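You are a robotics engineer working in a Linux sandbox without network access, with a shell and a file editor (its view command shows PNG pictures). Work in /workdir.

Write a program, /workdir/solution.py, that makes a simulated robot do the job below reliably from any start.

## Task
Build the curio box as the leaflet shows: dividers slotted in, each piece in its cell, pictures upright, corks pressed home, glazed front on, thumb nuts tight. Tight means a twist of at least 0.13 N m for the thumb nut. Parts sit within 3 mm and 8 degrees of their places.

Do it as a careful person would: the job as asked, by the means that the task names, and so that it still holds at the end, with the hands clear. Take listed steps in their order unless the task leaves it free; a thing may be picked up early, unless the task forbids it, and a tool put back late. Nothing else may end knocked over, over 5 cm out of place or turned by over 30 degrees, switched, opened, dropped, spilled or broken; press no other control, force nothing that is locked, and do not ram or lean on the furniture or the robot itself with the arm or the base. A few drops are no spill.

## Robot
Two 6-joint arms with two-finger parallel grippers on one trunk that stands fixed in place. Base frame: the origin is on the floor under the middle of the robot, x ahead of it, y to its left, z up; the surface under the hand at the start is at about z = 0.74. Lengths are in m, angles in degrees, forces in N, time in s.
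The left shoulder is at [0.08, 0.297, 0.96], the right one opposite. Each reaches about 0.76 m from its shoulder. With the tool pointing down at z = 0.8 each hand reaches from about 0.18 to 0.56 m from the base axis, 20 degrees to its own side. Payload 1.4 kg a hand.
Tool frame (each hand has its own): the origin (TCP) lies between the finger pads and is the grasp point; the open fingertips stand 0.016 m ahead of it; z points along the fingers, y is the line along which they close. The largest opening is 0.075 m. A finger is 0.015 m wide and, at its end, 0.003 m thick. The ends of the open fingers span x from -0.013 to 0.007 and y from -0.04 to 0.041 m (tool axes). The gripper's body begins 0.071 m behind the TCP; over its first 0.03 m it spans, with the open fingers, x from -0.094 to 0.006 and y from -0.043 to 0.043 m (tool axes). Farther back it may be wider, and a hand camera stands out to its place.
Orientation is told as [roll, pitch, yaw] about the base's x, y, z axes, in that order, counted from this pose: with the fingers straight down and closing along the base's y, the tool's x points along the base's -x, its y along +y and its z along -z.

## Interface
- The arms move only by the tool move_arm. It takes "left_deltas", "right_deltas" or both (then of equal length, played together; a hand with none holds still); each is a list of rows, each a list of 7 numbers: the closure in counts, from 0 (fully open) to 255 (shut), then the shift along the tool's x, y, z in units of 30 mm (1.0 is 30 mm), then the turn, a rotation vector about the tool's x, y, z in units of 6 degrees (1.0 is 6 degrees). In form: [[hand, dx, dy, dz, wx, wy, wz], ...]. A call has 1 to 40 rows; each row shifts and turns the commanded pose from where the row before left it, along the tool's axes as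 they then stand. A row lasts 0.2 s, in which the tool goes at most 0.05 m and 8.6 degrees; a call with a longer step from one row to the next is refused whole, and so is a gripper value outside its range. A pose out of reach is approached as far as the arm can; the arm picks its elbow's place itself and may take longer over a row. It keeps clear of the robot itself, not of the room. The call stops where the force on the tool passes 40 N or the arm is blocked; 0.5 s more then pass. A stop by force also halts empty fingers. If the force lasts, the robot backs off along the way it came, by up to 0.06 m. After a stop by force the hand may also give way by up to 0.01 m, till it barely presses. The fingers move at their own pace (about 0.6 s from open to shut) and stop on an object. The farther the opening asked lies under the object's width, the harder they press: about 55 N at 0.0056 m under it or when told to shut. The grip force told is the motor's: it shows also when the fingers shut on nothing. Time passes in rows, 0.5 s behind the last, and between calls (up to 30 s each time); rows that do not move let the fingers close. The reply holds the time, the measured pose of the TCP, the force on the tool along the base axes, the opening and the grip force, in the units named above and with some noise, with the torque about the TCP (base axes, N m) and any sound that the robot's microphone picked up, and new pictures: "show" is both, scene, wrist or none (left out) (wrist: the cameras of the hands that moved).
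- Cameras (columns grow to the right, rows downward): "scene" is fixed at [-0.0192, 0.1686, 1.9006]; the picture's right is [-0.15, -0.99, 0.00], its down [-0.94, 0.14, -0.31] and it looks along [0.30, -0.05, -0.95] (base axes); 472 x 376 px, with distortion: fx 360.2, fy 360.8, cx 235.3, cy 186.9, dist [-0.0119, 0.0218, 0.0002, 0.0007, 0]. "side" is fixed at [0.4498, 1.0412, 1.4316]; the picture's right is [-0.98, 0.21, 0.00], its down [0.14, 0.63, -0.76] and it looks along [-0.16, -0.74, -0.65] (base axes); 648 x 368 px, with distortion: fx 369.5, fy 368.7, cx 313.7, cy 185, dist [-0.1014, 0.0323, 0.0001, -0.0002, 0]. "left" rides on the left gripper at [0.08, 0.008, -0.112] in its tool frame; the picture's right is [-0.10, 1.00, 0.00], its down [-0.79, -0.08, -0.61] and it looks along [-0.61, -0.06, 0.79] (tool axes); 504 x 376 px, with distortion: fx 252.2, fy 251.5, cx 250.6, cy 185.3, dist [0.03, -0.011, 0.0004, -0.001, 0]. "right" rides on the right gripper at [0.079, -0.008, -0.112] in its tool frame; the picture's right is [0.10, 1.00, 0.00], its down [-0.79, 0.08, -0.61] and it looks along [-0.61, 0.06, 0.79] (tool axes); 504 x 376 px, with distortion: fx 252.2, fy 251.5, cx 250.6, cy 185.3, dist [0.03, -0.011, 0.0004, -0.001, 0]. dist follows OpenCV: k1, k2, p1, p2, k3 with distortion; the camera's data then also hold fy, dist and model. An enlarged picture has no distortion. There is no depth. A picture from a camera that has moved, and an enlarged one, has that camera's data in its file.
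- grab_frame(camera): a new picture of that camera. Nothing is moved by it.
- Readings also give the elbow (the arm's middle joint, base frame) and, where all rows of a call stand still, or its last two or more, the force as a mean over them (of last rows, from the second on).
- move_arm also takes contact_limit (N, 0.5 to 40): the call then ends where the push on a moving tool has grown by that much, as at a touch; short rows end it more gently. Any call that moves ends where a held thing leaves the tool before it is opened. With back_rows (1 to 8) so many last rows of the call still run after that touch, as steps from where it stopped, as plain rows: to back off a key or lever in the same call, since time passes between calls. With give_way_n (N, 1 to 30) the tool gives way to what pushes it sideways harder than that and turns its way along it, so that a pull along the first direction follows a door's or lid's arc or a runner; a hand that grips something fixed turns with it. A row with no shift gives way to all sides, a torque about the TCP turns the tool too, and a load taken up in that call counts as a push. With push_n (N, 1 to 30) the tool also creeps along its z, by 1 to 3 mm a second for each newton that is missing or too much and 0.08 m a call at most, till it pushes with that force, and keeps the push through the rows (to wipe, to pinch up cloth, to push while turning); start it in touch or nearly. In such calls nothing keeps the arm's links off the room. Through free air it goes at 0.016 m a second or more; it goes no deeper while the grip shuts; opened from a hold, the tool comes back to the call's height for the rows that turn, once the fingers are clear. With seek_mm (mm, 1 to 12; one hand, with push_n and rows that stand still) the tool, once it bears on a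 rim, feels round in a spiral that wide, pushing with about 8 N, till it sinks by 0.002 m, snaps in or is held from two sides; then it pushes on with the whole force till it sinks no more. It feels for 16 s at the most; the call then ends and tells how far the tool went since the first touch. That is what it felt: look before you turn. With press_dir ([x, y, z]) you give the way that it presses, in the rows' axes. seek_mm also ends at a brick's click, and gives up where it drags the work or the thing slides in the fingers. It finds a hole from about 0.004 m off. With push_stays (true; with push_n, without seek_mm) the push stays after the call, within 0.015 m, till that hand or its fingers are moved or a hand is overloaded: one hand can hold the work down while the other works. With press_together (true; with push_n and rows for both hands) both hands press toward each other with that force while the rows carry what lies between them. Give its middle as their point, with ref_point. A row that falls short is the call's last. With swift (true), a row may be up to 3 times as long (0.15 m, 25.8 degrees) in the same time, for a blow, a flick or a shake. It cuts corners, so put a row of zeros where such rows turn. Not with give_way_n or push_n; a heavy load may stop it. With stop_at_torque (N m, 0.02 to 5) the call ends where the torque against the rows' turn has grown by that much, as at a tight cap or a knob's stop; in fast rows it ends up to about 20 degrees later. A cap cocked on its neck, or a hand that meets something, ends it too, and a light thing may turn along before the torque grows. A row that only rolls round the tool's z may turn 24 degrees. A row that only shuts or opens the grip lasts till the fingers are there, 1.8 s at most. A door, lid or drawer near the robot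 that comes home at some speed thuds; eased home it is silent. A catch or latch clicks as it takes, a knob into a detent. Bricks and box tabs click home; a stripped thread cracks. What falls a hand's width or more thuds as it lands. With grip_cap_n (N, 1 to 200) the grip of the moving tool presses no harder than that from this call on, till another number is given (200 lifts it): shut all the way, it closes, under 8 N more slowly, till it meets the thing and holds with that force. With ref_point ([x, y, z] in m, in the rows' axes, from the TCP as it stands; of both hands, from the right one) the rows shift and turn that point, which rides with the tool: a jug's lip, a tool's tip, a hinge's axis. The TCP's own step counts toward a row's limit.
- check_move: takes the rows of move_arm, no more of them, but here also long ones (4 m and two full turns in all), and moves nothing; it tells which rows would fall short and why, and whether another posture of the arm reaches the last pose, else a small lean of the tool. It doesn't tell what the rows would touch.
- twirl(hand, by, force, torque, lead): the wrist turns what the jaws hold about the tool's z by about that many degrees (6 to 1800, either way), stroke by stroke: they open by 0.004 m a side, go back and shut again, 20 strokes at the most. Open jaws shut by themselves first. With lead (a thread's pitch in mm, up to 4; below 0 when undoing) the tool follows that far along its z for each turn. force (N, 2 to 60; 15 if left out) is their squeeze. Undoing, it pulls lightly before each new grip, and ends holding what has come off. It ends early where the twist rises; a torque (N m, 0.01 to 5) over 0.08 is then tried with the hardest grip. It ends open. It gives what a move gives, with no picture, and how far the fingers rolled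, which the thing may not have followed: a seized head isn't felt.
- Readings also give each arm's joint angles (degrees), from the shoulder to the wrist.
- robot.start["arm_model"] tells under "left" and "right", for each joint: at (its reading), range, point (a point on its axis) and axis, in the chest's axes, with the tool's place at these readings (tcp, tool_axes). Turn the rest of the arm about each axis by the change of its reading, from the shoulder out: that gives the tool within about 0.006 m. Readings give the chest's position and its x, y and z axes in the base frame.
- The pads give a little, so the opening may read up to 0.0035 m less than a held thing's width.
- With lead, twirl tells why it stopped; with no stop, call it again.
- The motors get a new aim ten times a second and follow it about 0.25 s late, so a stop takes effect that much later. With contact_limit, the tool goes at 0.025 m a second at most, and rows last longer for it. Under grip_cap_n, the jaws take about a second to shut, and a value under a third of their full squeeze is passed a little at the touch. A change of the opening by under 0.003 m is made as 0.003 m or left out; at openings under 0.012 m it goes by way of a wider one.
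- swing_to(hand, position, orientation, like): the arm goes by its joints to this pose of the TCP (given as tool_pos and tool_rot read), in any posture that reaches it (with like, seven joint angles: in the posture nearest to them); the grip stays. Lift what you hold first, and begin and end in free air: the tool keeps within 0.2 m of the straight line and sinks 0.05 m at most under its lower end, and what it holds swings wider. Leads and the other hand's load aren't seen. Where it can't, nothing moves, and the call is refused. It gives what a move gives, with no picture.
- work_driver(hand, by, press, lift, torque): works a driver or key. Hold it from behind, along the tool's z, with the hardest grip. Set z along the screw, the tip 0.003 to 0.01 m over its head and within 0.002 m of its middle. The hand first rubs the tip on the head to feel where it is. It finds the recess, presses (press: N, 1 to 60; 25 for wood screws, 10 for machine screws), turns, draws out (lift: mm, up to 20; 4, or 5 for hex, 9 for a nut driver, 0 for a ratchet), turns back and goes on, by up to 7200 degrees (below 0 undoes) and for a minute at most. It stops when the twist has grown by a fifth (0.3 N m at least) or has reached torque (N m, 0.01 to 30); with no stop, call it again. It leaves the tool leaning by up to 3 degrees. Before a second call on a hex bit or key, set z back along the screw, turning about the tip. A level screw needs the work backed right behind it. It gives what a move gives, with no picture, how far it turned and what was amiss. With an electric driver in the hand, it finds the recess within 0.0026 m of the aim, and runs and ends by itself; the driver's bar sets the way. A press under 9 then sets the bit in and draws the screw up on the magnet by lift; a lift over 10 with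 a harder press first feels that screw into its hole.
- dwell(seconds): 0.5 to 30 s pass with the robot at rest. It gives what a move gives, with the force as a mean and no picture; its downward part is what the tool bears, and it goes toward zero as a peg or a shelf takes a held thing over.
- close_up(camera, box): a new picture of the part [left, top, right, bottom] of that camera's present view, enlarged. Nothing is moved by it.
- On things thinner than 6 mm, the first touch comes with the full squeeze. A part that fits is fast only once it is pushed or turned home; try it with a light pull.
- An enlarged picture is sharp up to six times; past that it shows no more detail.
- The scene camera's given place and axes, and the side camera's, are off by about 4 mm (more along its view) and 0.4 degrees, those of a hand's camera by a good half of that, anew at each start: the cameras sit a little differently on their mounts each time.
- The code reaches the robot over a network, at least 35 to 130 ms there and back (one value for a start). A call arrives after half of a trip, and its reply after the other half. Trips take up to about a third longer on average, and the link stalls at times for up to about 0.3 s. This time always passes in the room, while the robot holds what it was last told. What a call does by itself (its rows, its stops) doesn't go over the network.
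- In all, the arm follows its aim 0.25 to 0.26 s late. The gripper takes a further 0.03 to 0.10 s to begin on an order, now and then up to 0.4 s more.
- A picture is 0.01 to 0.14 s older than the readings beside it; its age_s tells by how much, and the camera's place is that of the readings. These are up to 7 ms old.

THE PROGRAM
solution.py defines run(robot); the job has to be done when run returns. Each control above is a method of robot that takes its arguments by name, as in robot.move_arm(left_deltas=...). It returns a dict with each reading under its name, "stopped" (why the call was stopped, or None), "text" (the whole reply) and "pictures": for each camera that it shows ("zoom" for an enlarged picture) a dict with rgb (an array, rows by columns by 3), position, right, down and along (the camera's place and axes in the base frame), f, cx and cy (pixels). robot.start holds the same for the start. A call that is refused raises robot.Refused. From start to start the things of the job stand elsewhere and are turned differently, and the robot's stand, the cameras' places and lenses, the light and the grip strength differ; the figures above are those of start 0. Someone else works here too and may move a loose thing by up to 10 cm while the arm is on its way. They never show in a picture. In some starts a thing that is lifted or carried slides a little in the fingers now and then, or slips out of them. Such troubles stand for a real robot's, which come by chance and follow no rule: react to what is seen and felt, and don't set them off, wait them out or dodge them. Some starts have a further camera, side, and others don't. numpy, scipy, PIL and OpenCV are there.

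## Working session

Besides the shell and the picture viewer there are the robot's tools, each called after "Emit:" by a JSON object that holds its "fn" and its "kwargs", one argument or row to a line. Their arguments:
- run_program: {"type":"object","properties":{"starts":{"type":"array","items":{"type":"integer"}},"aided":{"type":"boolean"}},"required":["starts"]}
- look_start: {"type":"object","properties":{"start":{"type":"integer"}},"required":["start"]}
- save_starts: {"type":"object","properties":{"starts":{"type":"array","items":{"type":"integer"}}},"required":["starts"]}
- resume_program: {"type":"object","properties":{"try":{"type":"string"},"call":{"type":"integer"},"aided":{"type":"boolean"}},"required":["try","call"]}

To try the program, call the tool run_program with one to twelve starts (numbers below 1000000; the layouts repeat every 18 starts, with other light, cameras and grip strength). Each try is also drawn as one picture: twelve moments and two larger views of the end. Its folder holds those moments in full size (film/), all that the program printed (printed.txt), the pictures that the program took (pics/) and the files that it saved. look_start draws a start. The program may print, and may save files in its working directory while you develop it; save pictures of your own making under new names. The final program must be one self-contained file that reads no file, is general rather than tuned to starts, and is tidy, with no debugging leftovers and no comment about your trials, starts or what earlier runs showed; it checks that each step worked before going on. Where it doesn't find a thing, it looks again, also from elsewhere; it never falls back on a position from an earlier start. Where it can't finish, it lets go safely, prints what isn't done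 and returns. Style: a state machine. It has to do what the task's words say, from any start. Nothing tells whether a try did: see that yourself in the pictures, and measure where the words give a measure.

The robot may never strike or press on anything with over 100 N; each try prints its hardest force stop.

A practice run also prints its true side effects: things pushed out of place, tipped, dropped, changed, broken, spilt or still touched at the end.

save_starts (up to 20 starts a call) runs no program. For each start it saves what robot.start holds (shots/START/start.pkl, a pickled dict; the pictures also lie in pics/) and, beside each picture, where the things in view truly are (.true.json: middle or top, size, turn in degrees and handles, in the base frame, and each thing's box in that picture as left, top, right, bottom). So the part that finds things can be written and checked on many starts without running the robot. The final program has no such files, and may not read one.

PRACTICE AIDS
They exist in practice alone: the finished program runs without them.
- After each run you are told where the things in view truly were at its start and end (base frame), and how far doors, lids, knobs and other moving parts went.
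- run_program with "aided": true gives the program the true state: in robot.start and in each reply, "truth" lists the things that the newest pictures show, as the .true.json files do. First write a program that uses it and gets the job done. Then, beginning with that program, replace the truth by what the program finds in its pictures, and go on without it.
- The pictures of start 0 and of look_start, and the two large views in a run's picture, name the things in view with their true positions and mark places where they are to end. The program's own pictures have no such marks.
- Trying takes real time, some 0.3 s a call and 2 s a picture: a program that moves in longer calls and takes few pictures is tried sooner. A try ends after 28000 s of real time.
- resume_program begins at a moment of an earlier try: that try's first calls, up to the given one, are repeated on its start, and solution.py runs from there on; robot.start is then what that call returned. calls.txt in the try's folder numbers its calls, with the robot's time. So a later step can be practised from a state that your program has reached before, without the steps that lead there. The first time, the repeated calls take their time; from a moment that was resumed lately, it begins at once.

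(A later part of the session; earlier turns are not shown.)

```bash
cd /workdir; cat src/pa*.py; cat dev/hooks.py; cat dev/t67.py; cat dev/sim.py; cat dev/t57.py
```

```text
# ---------------------------------------------------------------------------------------------
# Pressing a cork and screwing a nut

def press_cork(bench, arm, target):
    """Presses with the shut fingertips, which `target` sets on the cork. Tells whether the cork has gone home."""
    bias = np.zeros(6)
    arm.line(raised(target, 0.016))
    for gain in (1.0, 0.7, 0.5):
        arm.come_down(raised(target, 0.005), bias)
        bias += (arm.angles(raised(target, 0.005)) - arm.angles(bench.sight(arm)[1])) * gain

    def bear(forces, pause):
        arm.swing(*(arm.leaning(arm.angles(target) + bias, FINGERTIP, -UP * force) for force in forces), pause=pause)

    def height_under(*forces):
        bear(forces, 2)
        tool = bench.sight(arm)[1]
        note("  press", forces[-1], (apply(inv(target), apply(tool, FINGERTIP)) - FINGERTIP) / MM, (apply(tool, FINGERTIP)[2] - TABLE_Z) / MM, arm.force, bench.score, true_of("cork", tool))  #D
        return (apply(tool, FINGERTIP)[2] - TABLE_Z) / MM

    snaps, before = arm.heard, height_under(0, 3, 6, 8)
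    bear((12, 16, 20, 23, 26, 28), 3)
    note("  pressed", arm.force)  #D
    after = height_under(22, 16, 10, 6)
    arm.line(raised(target, 0.01), raised(target, HOVER))
    note("  snaps", arm.heard - snaps)  #D
    return arm.heard > snaps or after < min(before - 0.9, CORK_HOME + 17.5) or after < CORK_HOME + 16.6


class Screwing:
    """Screws a nut down in strokes. Each goes clockwise through `angle` from the tool's pose `start`."""
    PITCH, NEAR, STEP, TIGHT = 0.8, 1.4, 6 * DEG, 0.2

    def __init__(self, bench, arm, nut, grip):
        cost, start, self.angle = stroke(arm, nut.pose, grip, bench.terrain(nut))
        note("  stroke", cost, self.angle / DEG, inv(start) @ arm.pose)  #D
        if cost == np.inf:
            raise Trouble("there is no room to turn it")
        self.bench, self.arm, self.nut, self.start = bench, arm, nut, inv(nut.pose) @ start
        self.height, self.bias, self.free = NUT_CAUGHT, np.zeros(6), []

    def nut_at(self, lift=0.0):
        return raised(self.bench.case @ self.nut.goal, (self.height + lift - NUT_CAUGHT) * MM)

    def tool_at(self, angle, lift=0.0):
        return self.nut_at(lift) @ at(yaw=-angle) @ self.start

    def arc(self, first, last, lift, bias):
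        angles = np.linspace(first, last, int(abs(last - first) / (7.5 * DEG)) + 2)[1:]
        return [self.arm.angles(self.tool_at(angle, lift)) + bias for angle in angles]

    def back(self):
        """Opens the jaws and turns back."""
        self.arm.jaws(NUT_OPENING)
        self.arm.swing(*self.arc(self.angle, 0, 2, self.bias), *self.arc(0, 0, 0, self.bias))

    def measure(self):
        """Measures the nut's height and how far the open jaws are off it. Tells whether the nut is seen on its stud."""
        bench, arm = self.bench, self.arm
        picture, tool = bench.sight(arm)
        fit = bench.close_fit(arm, picture, tool, self.nut, self.nut_at(), [0.0005, 0.0005, 0.003] + [0.002] * 3, np.eye(3), depths=())
        note("  nut", self.height, (fit.pose[2, 3] - TABLE_Z) / MM, fit.score, inv(self.nut_at()) @ fit.pose, "tool", inv(self.tool_at(0)) @ tool, bench.score)  #D
        seen = fit.score > 0.45 and gap_xy(fit.pose, self.nut_at()) < 2.5 * MM
        if seen:
            self.height = np.clip((self.height + (fit.pose[2, 3] - TABLE_Z) / MM) / 2, NUT_SEATED - 0.5, NUT_CAUGHT + 0.5)
        self.bias += (arm.angles(self.tool_at(0)) - arm.angles(tool)) * 0.5
        lack = inv(tool) @ self.tool_at(0)
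        bench.follow_case(arm, tool, 0.3)
        if norm(lack[:3, 3]) > 3 * MM:
            arm.nudge(arm.pose @ lack)
        return seen

    def turn(self):
        """One stroke with the hardest grip, in small steps once the nut is nearly down. Tells whether it is tight."""
        arm, twists = self.arm, []
        arm.jaws(0, grip_cap_n=200)
        if not 14 * MM < arm.width < 22 * MM:
            raise Trouble("the jaws have missed the nut")
        steps = int(self.angle / self.STEP) if self.height < NUT_SEATED + self.NEAR else 2
        for first, last in itertools.pairwise(np.linspace(0, self.angle, steps + 1)):
            arm.swing(*self.arc(first, last, -2, 0))
            twists.append(arm.torque[2])
            if steps > 2 and len(twists) > 1 and np.mean(twists[-2:]) > np.median(self.free or [0.06]) + self.TIGHT:
                note("  tight", np.array(twists) * 100, self.free)  #D
                return True
        note("  twists", np.array(twists) * 100, arm.force, arm.width / MM)  #D
        self.free += twists * (steps == 2)
        self.height = max(self.height - self.PITCH * self.angle / (2 * np.pi), NUT_SEATED - 0.5)
        return False


# ---- development hooks (never in the final program)
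import os, re, pickle, time, traceback, json, resource
np.set_printoptions(precision=1, suppress=True, linewidth=400)
DEV = dict(log=None, n=0, t=0.0, kept=0, truth={}, job=None, state='')
def _fmt(a):
    if isinstance(a, np.ndarray) and a.shape == (4, 4):
        v = untwist(a); return '[' + ' '.join(f'{x:.1f}' for x in v[:3] / MM) + ' | ' + ' '.join(f'{x:.1f}' for x in v[3:] / DEG) + ']'
    if isinstance(a, np.ndarray):
        return '[' + ' '.join(f'{x:.1f}' for x in a.ravel()) + ']'
    if isinstance(a, (float, np.floating)): return f'{a:.2f}'
    if isinstance(a, (tuple, list)): return '(' + ' '.join(map(_fmt, a)) + ')'
    if isinstance(a, dict): return '{' + ', '.join(f'{k}: {_fmt(v)}' for k, v in a.items()) + '}'
    return str(a)
def note(*a):
    if DEV['log'] is None: DEV['log'] = open('log.txt', 'w', 1)
    print(' '.join(map(_fmt, a)), file=DEV['log'])
def keep(tag, picture, fit=None, scenery=None, when=True):
    if not (when or CONFIG.get('all')) or DEV['kept'] > CONFIG.get('max', 250): return
    os.makedirs('k', exist_ok=True); DEV['kept'] += 1; name = f"k/{DEV['n']:04d}_{tag}"
    im = np.ascontiguousarray(picture.rgb).copy()
    if fit is not None:
        for view in fit.views:
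            if view.picture is picture:
                for u, w in zip(picture.pixels(apply(fit.pose, view.points)), getattr(view, 'weight', np.zeros(len(view.points)))):
                    cv2.circle(im, (int(round(u[0] * 8)), int(round(u[1] * 8))), 7, (255, 0, 0) if w > .3 else (0, 0, 255), -1, cv2.LINE_AA, 3)
    cv2.imwrite(name + '.jpg', im[..., ::-1], [cv2.IMWRITE_JPEG_QUALITY, 88])
    job = DEV['job']; d = dict(rgb=cv2.imencode('.png', picture.rgb)[1], pose=picture.pose, told=picture.told, focal=picture.focal, centre=picture.centre,
             job=snapshot(job), fit=fit and dict(pose=fit.pose, start=fit.start, axes=fit.axes, score=fit.score), scenery=[b[0] for b in scenery or ()], truth=DEV['truth'])
    pickle.dump(d, open(name + '.pkl', 'wb'))
    if when: note('    kept', name)
def true_of(name, near):
    kind = name.split()[-1]; first = name.split()[0]; out = []
    for key, things in DEV['truth'].items():
        if kind in key and (first in key or kind == 'front'): out += things
    case = DEV['truth'].get('black curio case')
    if not out or not case or near is None: return None
    t = min(out, key=lambda t: norm(np.array(t['centre'][:2]) - near[:2, 3])); job = DEV['job']
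    yaw = case[0]['yaw'] * DEG; yaw += np.pi * round(wrap(yaw_of(job.bench.case) - yaw) / np.pi)
    C = on_table(*case[0]['centre'][:2], yaw)
    return apply(inv(C), t['centre']) / MM, 'tilt', t.get('tilt'), 'yaw', wrap(t['yaw'] * DEG - yaw) / DEG, t.get('foot_top_z'), 'case', inv(job.bench.case) @ C
def true_at(name, near, robot):
    robot.grab_frame(camera=DEV['job'].route.arm.side); kind = name.split()[-1]; first = name.split()[0]
    out = [t for key, things in DEV['truth'].items() if kind in key and first in key for t in things]
    if not out: return None
    t = min(out, key=lambda t: norm(np.array(t['centre'][:2]) - near[:2, 3])); return np.array(t['centre']) / MM, t.get('tilt'), t['yaw']
def true_rack(robot):
    robot.grab_frame(camera=DEV['job'].route.arm.side)
    return [(np.array(t['centre']) / MM - [0, 0, 740], t.get('tilt')) for key, things in DEV['truth'].items() if 'divider' in key or 'rack' in key for t in things if t['centre'][1] < -.05]
class Logged:
    def __init__(s, r):
        s.r = r; s.start = r.start; s.Refused = r.Refused; s.see(r.start)
        if r.start['time'] > 0: s.start = {**pickle.load(open('/workdir/shots/0/start.pkl', 'rb')), 'time': r.start['time']}
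    def see(s, reply):
        DEV['t'] = reply.get('time', DEV['t']); T = {}
        for t in reply.get('truth') or []: T.setdefault(t['name'], []).append(t)
        DEV['truth'] = {**DEV['truth'], **T}
        for line in (reply.get('text') or '').split('\n') if 'time' in reply and DEV['n'] else ():
            if line and not line.startswith(('left_', 'right_', 'chest', 'time:', 'picture', 'truth', 'Picture', 'stops so far')) and 'allow a turn' not in line: note('    TEXT', DEV['n'], line[:260])
    def __getattr__(s, k):
        f = getattr(s.r, k)
        def g(**kw):
            DEV['n'] += 1; reply = f(**kw); s.see(reply)
            for side in SIDES:
                if side + '_deltas' in kw and k == 'move_arm':
                    if 'calls' not in DEV: DEV['calls'] = open('moves.txt', 'w', 1)
                    arm = DEV['job'] and DEV['job'].arms[side == 'right']; rows = kw[side + '_deltas']; p = np.array(reply[side + '_tool_pos'])
                    print(DEV['n'], side[0], len(rows), f"c{rows[-1][0]:.0f}", kw.get('grip_cap_n', ''), 'p', _fmt(p / MM - [0, 0, 740]), 'lag', arm and _fmt((arm.command[:3, 3] - p) / MM + 1e-9), 'q', _fmt(np.array(reply[side + '_joint angles'])),
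                          'F', _fmt(np.array(reply[side + '_ft_force'])), f"w {reply[side + '_width'] / MM:.1f} {reply[side + '_finger_force']}", file=DEV['calls'])
            return reply
        return g
def snapshot(job):
    b = job.bench; r = job.route
    return dict(n=DEV['n'], cal=dict(job.calibration.__dict__), bench={k: v for k, v in b.__dict__.items() if k not in ('robot', 'parts')},
                parts=[{k: v for k, v in p.__dict__.items() if k in PART_KEYS} for p in b.parts],
                arms=[{k: v for k, v in a.__dict__.items() if k not in ('robot', 'calibration', 'reply')} for a in job.arms],
                job={k: v for k, v in job.__dict__.items() if isinstance(v, (bool, int, float, np.ndarray, type(None))) and k != 'route'},
                part=b.parts.index(job.part), route=r and {**r._asdict(), 'arm': job.arms.index(r.arm)}, state=DEV['state'])
PART_KEYS = ('pose', 'placed', 'done', 'tries', 'goal')
def restore(job, d):
    job.calibration.__dict__.update(d['cal']); job.bench.__dict__.update(d['bench']); job.__dict__.update(d['job'])
    for p, v in zip(job.bench.parts, d['parts']): p.__dict__.update(v)
    for a, v in zip(job.arms, d['arms']): a.__dict__.update(v)
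    job.part = job.bench.parts[d['part']]; job.route = d['route'] and Route(**{**d['route'], 'arm': job.arms[d['route']['arm']]})
try: CONFIG = json.load(open('/workdir/dev/config.json'))
except Exception: CONFIG = {}
def start_number():
    m = re.search(r'start(\d+)', os.getcwd()); return m.group(1) if m else ''
def resumed(job, state):
    DEV['job'] = job
    if job.robot.start['time'] > 0:
        d = pickle.load(open(CONFIG['resume'], 'rb')); restore(job, d); DEV['n'] = d['n']; state = getattr(job, d['state'])
        for p in job.bench.parts: p.tries = 0
    return state
def entered(job, state):
    DEV['state'] = state.__name__; only = CONFIG.get('only', {}).get(start_number()) or CONFIG.get('only', {}).get('all')
    if only and state == job.choose:
        for p in job.bench.parts:
            if not any(w in p.name for w in only): p.done = True
    note(f"== {state.__name__} {job.part.name} call {DEV['n']} t {DEV['t']:.0f} cpu {time.process_time():.0f} mem {resource.getrusage(resource.RUSAGE_SELF).ru_maxrss // 1024}")
    os.makedirs('ck', exist_ok=True); pickle.dump(snapshot(job), open(f"ck/{DEV['n']:04d}_{state.__name__}.pkl", 'wb'))
    if DEV['t'] > CONFIG.get('until', 1e9) and state != job.finish: raise SystemExit
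def crashed(job):
    note('CRASH', traceback.format_exc()); print('CRASH', traceback.format_exc()[-300:]); DEV['crashes'] = DEV.get('crashes', 0) + 1
    return job.recover if DEV['crashes'] < 2 else None
from tools import *
from scipy.optimize import least_squares
def jac(side,q):
    T,pl=forward(side,q); R0=rot_z(q[0]); y=R0[:,1]; Rw=R0@rot_y(q[1]+q[2]+q[3]-np.pi/2)
    axes=np.array([UP,y,y,y,-Rw[:,2],T[:3,2]]); pts=np.array([pl[0],pl[1],pl[2],pl[3],pl[4],pl[4]])
    return np.c_[np.cross(axes,T[:3,3]-pts),axes].T
q=np.array([.3,.5,1.2,.4,.3,.2]); J=jac('left',q); T=forward('left',q)[0]
print(np.abs(J-np.array([np.r_[(forward('left',q+1e-6*s)[0][:3,3]-T[:3,3]),rotvec(forward('left',q+1e-6*s)[0][:3,:3]@T[:3,:3].T)]/1e-6 for s in np.eye(6)]).T).max())
def tool(side,q,own,model,lam):
    a=q+own[:6]; a[1:4]+=own[6:9]*gravity_torques(side,q); c=own[9:12]
    tilt=frame(None,SHOULDER[side])@twist(np.r_[0,0,0,own[12:14],0])@frame(None,-SHOULDER[side])
    if model=='exact': return shifted(tilt@forward(side,a)[0],c)
    def dq(at_):
        J=jac(side,at_); return J.T@np.linalg.solve(J@J.T+lam**2*np.eye(6),np.r_[c,0,0,0])
    if model=='read': d=dq(q)
    elif model=='offs': d=dq(a)
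    elif model=='phys':
        d=np.zeros(6)
        for _ in range(40): d+=.3*(dq(a+d)-d)
    return tilt@forward(side,a+d)[0]
sp=np.r_[np.array([0.8,0.6,0.6,4,2,4,0.02,0.05,0.2])*DEG,np.array([25,15,10])*MM,np.full(2,.7*DEG),np.full(3,2.2*MM),np.full(3,.2*DEG)]
mean=np.r_[np.zeros(6),np.array([.03,.03,.45])*DEG,np.zeros(11)]
def load_set(s):
    out,mounts,state=pickle.load(open(f'../runs/041_start{s}/views.pkl','rb'))
    t=[t for cam in ('scene',) for t in (lambda j: j if isinstance(j,list) else j['things'])(json.load(open(f'/workdir/shots/{s}/pics/000_{cam}.true.json'))) if 'case' in t['name']][0]
    yaw=t['yaw']*DEG; yaw+=np.pi*round(wrap(state[42]-yaw)/np.pi)
    return out,mounts,state,on_table(*t['centre'][:2],yaw)
def fit(s,side,model,lam,show=False):
    out,mounts,state,C=load_set(s); obs=[o for o in out if o[0]==side and o[3]>.7]
    def errs(x):
        own=mean+x[:20]*sp; E=[]
        for _,q,cam,_ in obs:
            pred=tool(side,q,own,model,lam)@mounts[side]@twist(own[14:]); D=C@at(yaw=x[20]*.3*DEG)@cam@inv(pred); P=pred[:3,3]+pred[:3,2]*.2
            E.append(np.r_[rot_z(-q[0])@(apply(D,P)-P)/MM,rotvec(D[:3,:3])/DEG])
        return np.array(E)
    r=least_squares(lambda x:np.r_[(errs(x)/[.6,.6,.6,.15,.15,.15]).ravel(),x],np.r_[(state[:20] if side=='left' else state[20:40])/sp-mean/sp,0]); E=errs(r.x)
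    if show:
        print((mean+r.x[:20]*sp)/MM)
        for o,e in zip(obs,E): print('   ',round(o[1][2]/DEG),e)
    return r.cost/len(obs)
if __name__=='__main__':
  for s,side in ((1,'left'),(4,'right'),(16,'right'),(17,'left')):
    print(s,side,{f'{m}{l}':round(fit(s,side,m,l),1) for m,l in (('exact',0),('read',0),('read',.01),('read',.03),('offs',0),('offs',.02))})
from tools import *
DET=pickle.load(open('/workdir/dev/det.pkl','rb'))
def make(st):
    job=Job(FakeRobot(st)); b=job.bench; DEV['job']=job; DEV['log']=open('/dev/null','w')
    D,small=DET[st]; b.case=D['black curio case']; b.leaflet=D['leaf']; b.move_rack(D['long divider'])
    next(p for p in b.parts if p.kind=='front').pose=D['glazed front']
    for n,pose in small:
        p=next((p for p in b.parts if p.name==n and p.pose is None),None)
        if p: p.pose=pose
    x,y=np.meshgrid(np.arange(.2,.6,.03),np.arange(-.55,.7,.03)); b.spaces=np.c_[x.ravel(),y.ravel(),0*x.ravel()]
    b.mat=np.array([[b.leaflet[0,3]+.2,0,.74]])
    return job,b
from sim import *
for st in map(int,sys.argv[1:]):
    job,b=make(st); line=[]
    for k in range(4):
        stock=b.stock(); part=b.parts[k]
        def routes(): return [(Router(job.arms,part,b.case@part.goal,b.terrain(p)).best(p.pose,b.stages(part)),p) for p in stock if p.name==part.name]
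        R=routes(); handle=min(stock,key=lambda p:p.pose[0,3])
        hold=not all(r for r,_ in R) or astray(b.rack,b.home)
        if hold and not any(r for r,p in R if p is not handle):
            t=time.time(); r=plan_shift(job.arms,b,handle,[p for _,p in R if p is not handle] or [handle])
            if r:
                b.move_rack(r.end@inv(handle.pose)@b.rack); line.append(f'SHIFT {np.r_[(b.rack-b.home)[:2,3]/MM,yaw_of(inv(b.home)@b.rack)/DEG]} bank {np.arcsin(r.touch[2,1])/DEG:.0f} lean {np.arccos(-r.grip[2,2])/DEG:.0f} c{r.cost:.0f} {time.time()-t:.0f}s'); R=routes()
            else: line.append(f'NOSHIFT {time.time()-t:.0f}s')
        R=[(r.cost+30*(p is handle and hold),r,p) for r,p in R if r]
        if not R: line.append('FAIL'); break
        _,r,p=min(R,key=lambda o:o[0]); part.pose,p.pose=p.pose,part.pose; part.pose=b.case@part.goal; part.placed=part.done=True
        line.append(f'{r.arm.side[0]} {r.deed[:3]} c{r.cost:.0f} l{np.arccos(-r.grip[2,2])/DEG:.0f} s{r.grip[0,3]/MM:.0f} b{abs(np.arcsin(r.touch[2,1]))/DEG:.0f}')
    print(st,' | '.join(line),flush=True)
```

```bash
cd /workdir; cat dev/t68.py; cat dev/tools.py | head -50; cat dev/ed.py; cat dev/build.sh; grep -n "slack(\|arm_points(\|\.angles(\|as_read\|forward(" src/*.py | grep -v "^src/p4\|^src/p1" | cut -c1-170
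```

```text
from t67 import *
import t67
print({l:round(fit(1,'left','read',l),2) for l in (.006,.008,.01,.012)},{l:round(fit(1,'left','offs',l),2) for l in (.004,.006,.008,.01)})
fit(1,'left','read',.01,True); fit(17,'left','read',.01,True); fit(4,'right','read',.01,True)
for s in (1,4,16,17):
  for side in SIDES:
    out,mounts,state,C=load_set(s); obs=[o for o in out if o[0]==side and o[3]>.7]
    def errs(x):
        own=mean+x[:20]*sp; E=[]
        for _,q,cam,_ in obs:
            pred=tool(side,q,own,'read',.01)@mounts[side]@twist(own[14:]); D=C@at(yaw=x[20]*.3*DEG)@cam@inv(pred); P=pred[:3,3]+pred[:3,2]*.2
            E.append(np.r_[rot_z(-q[0])@(apply(D,P)-P)/MM,rotvec(D[:3,:3])/DEG])
        return np.array(E)
    r=least_squares(lambda x:np.r_[(errs(x)/[.6,.6,.6,.15,.15,.15]).ravel(),x],np.zeros(21)); own=mean+r.x[:20]*sp
    q=inverse(side,frame(DOWN,[.4,SHOULDER[side][1],.83]))
    print(s,side,round(r.cost/len(obs),1),own[:14]/MM,'ref err',(tool(side,q,own,'read',.01)[:3,3]-forward(side,q)[0][:3,3])/MM,'max wp',max(o[1][3] for o in obs)/DEG, max(inverse(side,tool(side,o[1],own,'read',.01))[3] for o in obs)/DEG)
print(q/DEG)
import sys; sys.path.insert(0,'/workdir/dev')
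from lib import *; import pickle,json,glob,time
from sheet import sheet
np.set_printoptions(precision=1,suppress=True,linewidth=200)
def mk(d):
    p=Picture.__new__(Picture); p.__dict__.update(d); p.grains={}; p.size=np.array(p.rgb.shape[1::-1]); p.smooth=cv2.GaussianBlur(p.rgb.astype(np.float32),(0,0),.7); return p
def load(f): return {k:mk(v) for k,v in pickle.load(open(f,'rb')).items()}
def overlay(p,pose,solids,scen,k=1,im=None,col=(255,0,0),blind=False):
    im=cv2.resize(p.rgb,None,fx=k,fy=k,interpolation=cv2.INTER_CUBIC) if im is None else im
    e=Edges(p,pose,solids,scen,blind)
    for u in (p.pixels(apply(pose,e.points))+.5)*k-.5: cv2.circle(im,(int(round(u[0]*8)),int(round(u[1]*8))),11,col,-1,cv2.LINE_AA,3)
    return im
def mmdeg(T):
    v=untwist(T); return np.r_[v[:3]/MM,v[3:]/DEG]
from scipy.optimize import least_squares
def bundle(fn,G,free,groups,widths=(8,5,3,2,2),gs=2.0,blind=False):
    """groups: [pictures,pose,scenery,sigma(6)] ; poses are updated in place"""
    G=dict(G); G0=dict(G); n=len(free); P0=[g[1] for g in groups]
    for w in widths:
        S=fn(G); SS=[fn({**G,k:G[k]+1e-5}) for k in free]; R=[];J=[];W=[]
        for i,g in enumerate(groups):
            for p in g[0]:
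                e=Edges(p,g[1],S,g[2],blind)
                if not len(e.points): continue
                e.measure(g[1],w); r,sl=e.linearise(g[1],g[1]); j=np.zeros((len(r),n+6*len(groups))); j[:,n+6*i:n+6*i+6]=sl*g[3]; eye=apply(inv(g[1]),p.pose[:3,3])
                for a,s in enumerate(SS):
                    q=np.vstack([o.edges(eye)[0] for o in s]); j[:,a]=((q[e.index]-e.points)*sl[:,:3]).sum(1)/1e-5
                R.append(r);J.append(j);W.append(e.weight)
        r,J,W=np.concatenate(R),np.vstack(J),np.concatenate(W); pr=np.r_[np.full(n,gs**-2),np.ones(6*len(groups))]
        x0=np.r_[[G[k]-G0[k] for k in free],np.concatenate([untwist(inv(a)@g[1])/g[3] for a,g in zip(P0,groups)])]; x=0*x0
        for it in range(5):
            V=W/(1+((r-J@x)/(.4*w/(1+.5*it)+.2))**2)**2; H=J.T@(J*V[:,None])+np.diag(pr); x=np.linalg.solve(H,J.T@(V*r)-pr*x0)
        for a,k in enumerate(free): G[k]+=x[a]
        for i,g in enumerate(groups): g[1]=g[1]@twist(x[n+6*i:n+6*i+6]*g[3])
    print({k:round(float(G[k]),2) for k in free},'inl',np.mean((np.abs(r-J@x)<1)&(W>.3)).round(2),len(r)); return G
def truths(s):
    T={}
    for cam in ('scene','side','left','right'):
        j=json.load(open(f'/workdir/shots/{s}/pics/000_{cam}.true.json'))
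        for t in (j if isinstance(j,list) else j['things']):
            L=T.setdefault(t['name'],[])
            if not any(u['centre']==t['centre'] for u in L): L.append(t)
    return T
NAMES={'jar':'{} pigment jar','reel':'{} cotton reel','block':'{} picture block'}
def tname(p): return NAMES[p.kind].format(p.name.split()[0]) if p.kind in NAMES else {'cork':'cork stopper','front':'glazed front'}.get(p.name,p.name)
class FakeRobot:
    def __init__(s,st): s.start=pickle.load(open(f'/workdir/shots/{st}/start.pkl','rb'))
LEAF=[(103,55),(114,124),(100,45),(137,61),(106,109),(102,50),(102,73),(116,62),(100,40),(122,60),(118,85),(106,79),(100,78),(100,41),(102,52),(133,50),(108,73),(112,118)]
def survey_dir(st): return {10:'/workdir/runs/011_start10',11:'/workdir/runs/018_start11'}.get(st) or glob.glob(f'/workdir/runs/03[12]_start{st}')[0]
def edit(path,*pairs):
    path='/workdir/src/'+path if not path.startswith('/') else path
    s=open(path).read()
    for a,b in zip(pairs[::2],pairs[1::2]):
        assert s.count(a)==1,(path,a,s.count(a))
        s=s.replace(a,b)
    open(path,'w').write(s)
def between(path,a,b,new):
    path='/workdir/src/'+path
    s=open(path).read(); assert s.count(a)==1,(a,s.count(a)); i=s.index(a); j=s.index(b,i+1) if b else len(s)
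    open(path,'w').write(s[:i]+new+s[j:])
#!/bin/bash
cd /workdir; cat src/p*.py dev/hooks.py > dev/lib.py
cat dev/lib.py "$@" > solution.py
python3 -m py_compile solution.py
src/p5_space.py:50:def arm_points(side, q):
src/p5_space.py:52:    places = forward(side, q)[1]
src/p5_space.py:60:    return np.vstack([apply(arm.calibration.tool(arm.side, q), hand), arm_points(arm.side, q)])
src/p5_space.py:65:    places = forward(arm.side, arm.q)[1]
src/p5_space.py:89:        up = [inverse(arm.side, raised(forward(arm.side, q)[0], height)) for height in (0.04, 0.08, 0.13)]
src/p5_space.py:92:        return [q] + [via for via in up + back if slack(via) > 2 * DEG and free(q, via)]
src/p5_space.py:118:        q = arm.angles(pose)
src/p5_space.py:119:        if slack(q) > 4 * DEG and terrain.clearance(body_points(arm, q) - UP * 0.025, 12):
src/p6_parts.py:75:    q = arm.angles(pose)
src/p6_parts.py:76:    room = slack(q)
src/p6_parts.py:77:    room = min(room, slack(arm.angles(raised(pose, rise)))) if room > 3 * DEG else room
src/p6_parts.py:80:    clearance = terrain.clearance(np.vstack([apply(pose, hand_points(int(opening / MM))), arm_points(arm.side, q)]))
src/p9_insert.py:22:        busy = cKDTree(np.vstack([body_points(arm, arm.angles(self.tool_at(at(z=z)))) for z in (0, 0.04, 0.09)]))
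src/p9_insert.py:30:            q, camera = helper.angles(pose), pose @ helper.calibration.mounts[helper.side]
src/p9_insert.py:31:            if slack(q) < 6 * DEG or camera[0, 3] < 0.15:
src/p9_insert.py:82:            self.bias += (self.arm.angles(self.tool_at(wanted)) - self.arm.angles(self.tool)) * gain
src/p9_insert.py:85:        self.arm.swing(*(self.arm.angles(self.tool_at(relative)) + self.bias for relative in poses))
src/pa_fasten.py:12:        bias += (arm.angles(raised(target, 0.005)) - arm.angles(bench.sight(arm)[1])) * gain
src/pa_fasten.py:15:        arm.swing(*(arm.leaning(arm.angles(target) + bias, FINGERTIP, -UP * force) for force in forces), pause=pause)
src/pa_fasten.py:52:        return [self.arm.angles(self.tool_at(angle, lift)) + bias for angle in angles]
src/pa_fasten.py:68:        self.bias += (arm.angles(self.tool_at(0)) - arm.angles(tool)) * 0.5
src/pb_job.py:16:        q = arm.angles(pose)
src/pb_job.py:17:        if slack(q) > 4 * DEG and terrain.clearance(body_points(arm, q) - UP * 0.03, 12):
src/pb_job.py:92:        self.swing(arm, arm.angles(pose))
src/pb_job.py:232:        if found is not part or gap_yaw(part.pose, expected) > 12 * DEG or slack(arm.angles(part.pose @ route.touch)) < DEG:
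src/pb_job.py:245:        arm.swing(*(arm.leaning(arm.angles(start), FINGERTIP, -UP * force) for force in np.linspace(0, press, 5)), pause=2)
src/pb_job.py:249:            arm.swing(*(arm.leaning(arm.angles(shifted(start, way * s)), FINGERTIP, -UP * press) for s in np.linspace(share - 1 / 3, share, 5)[1:]))
src/pb_job.py:374:        note("  press with", cost, arm.side, np.arccos(-pose[2, 2]) / DEG, arm.angles(pose) / DEG)  #D
```

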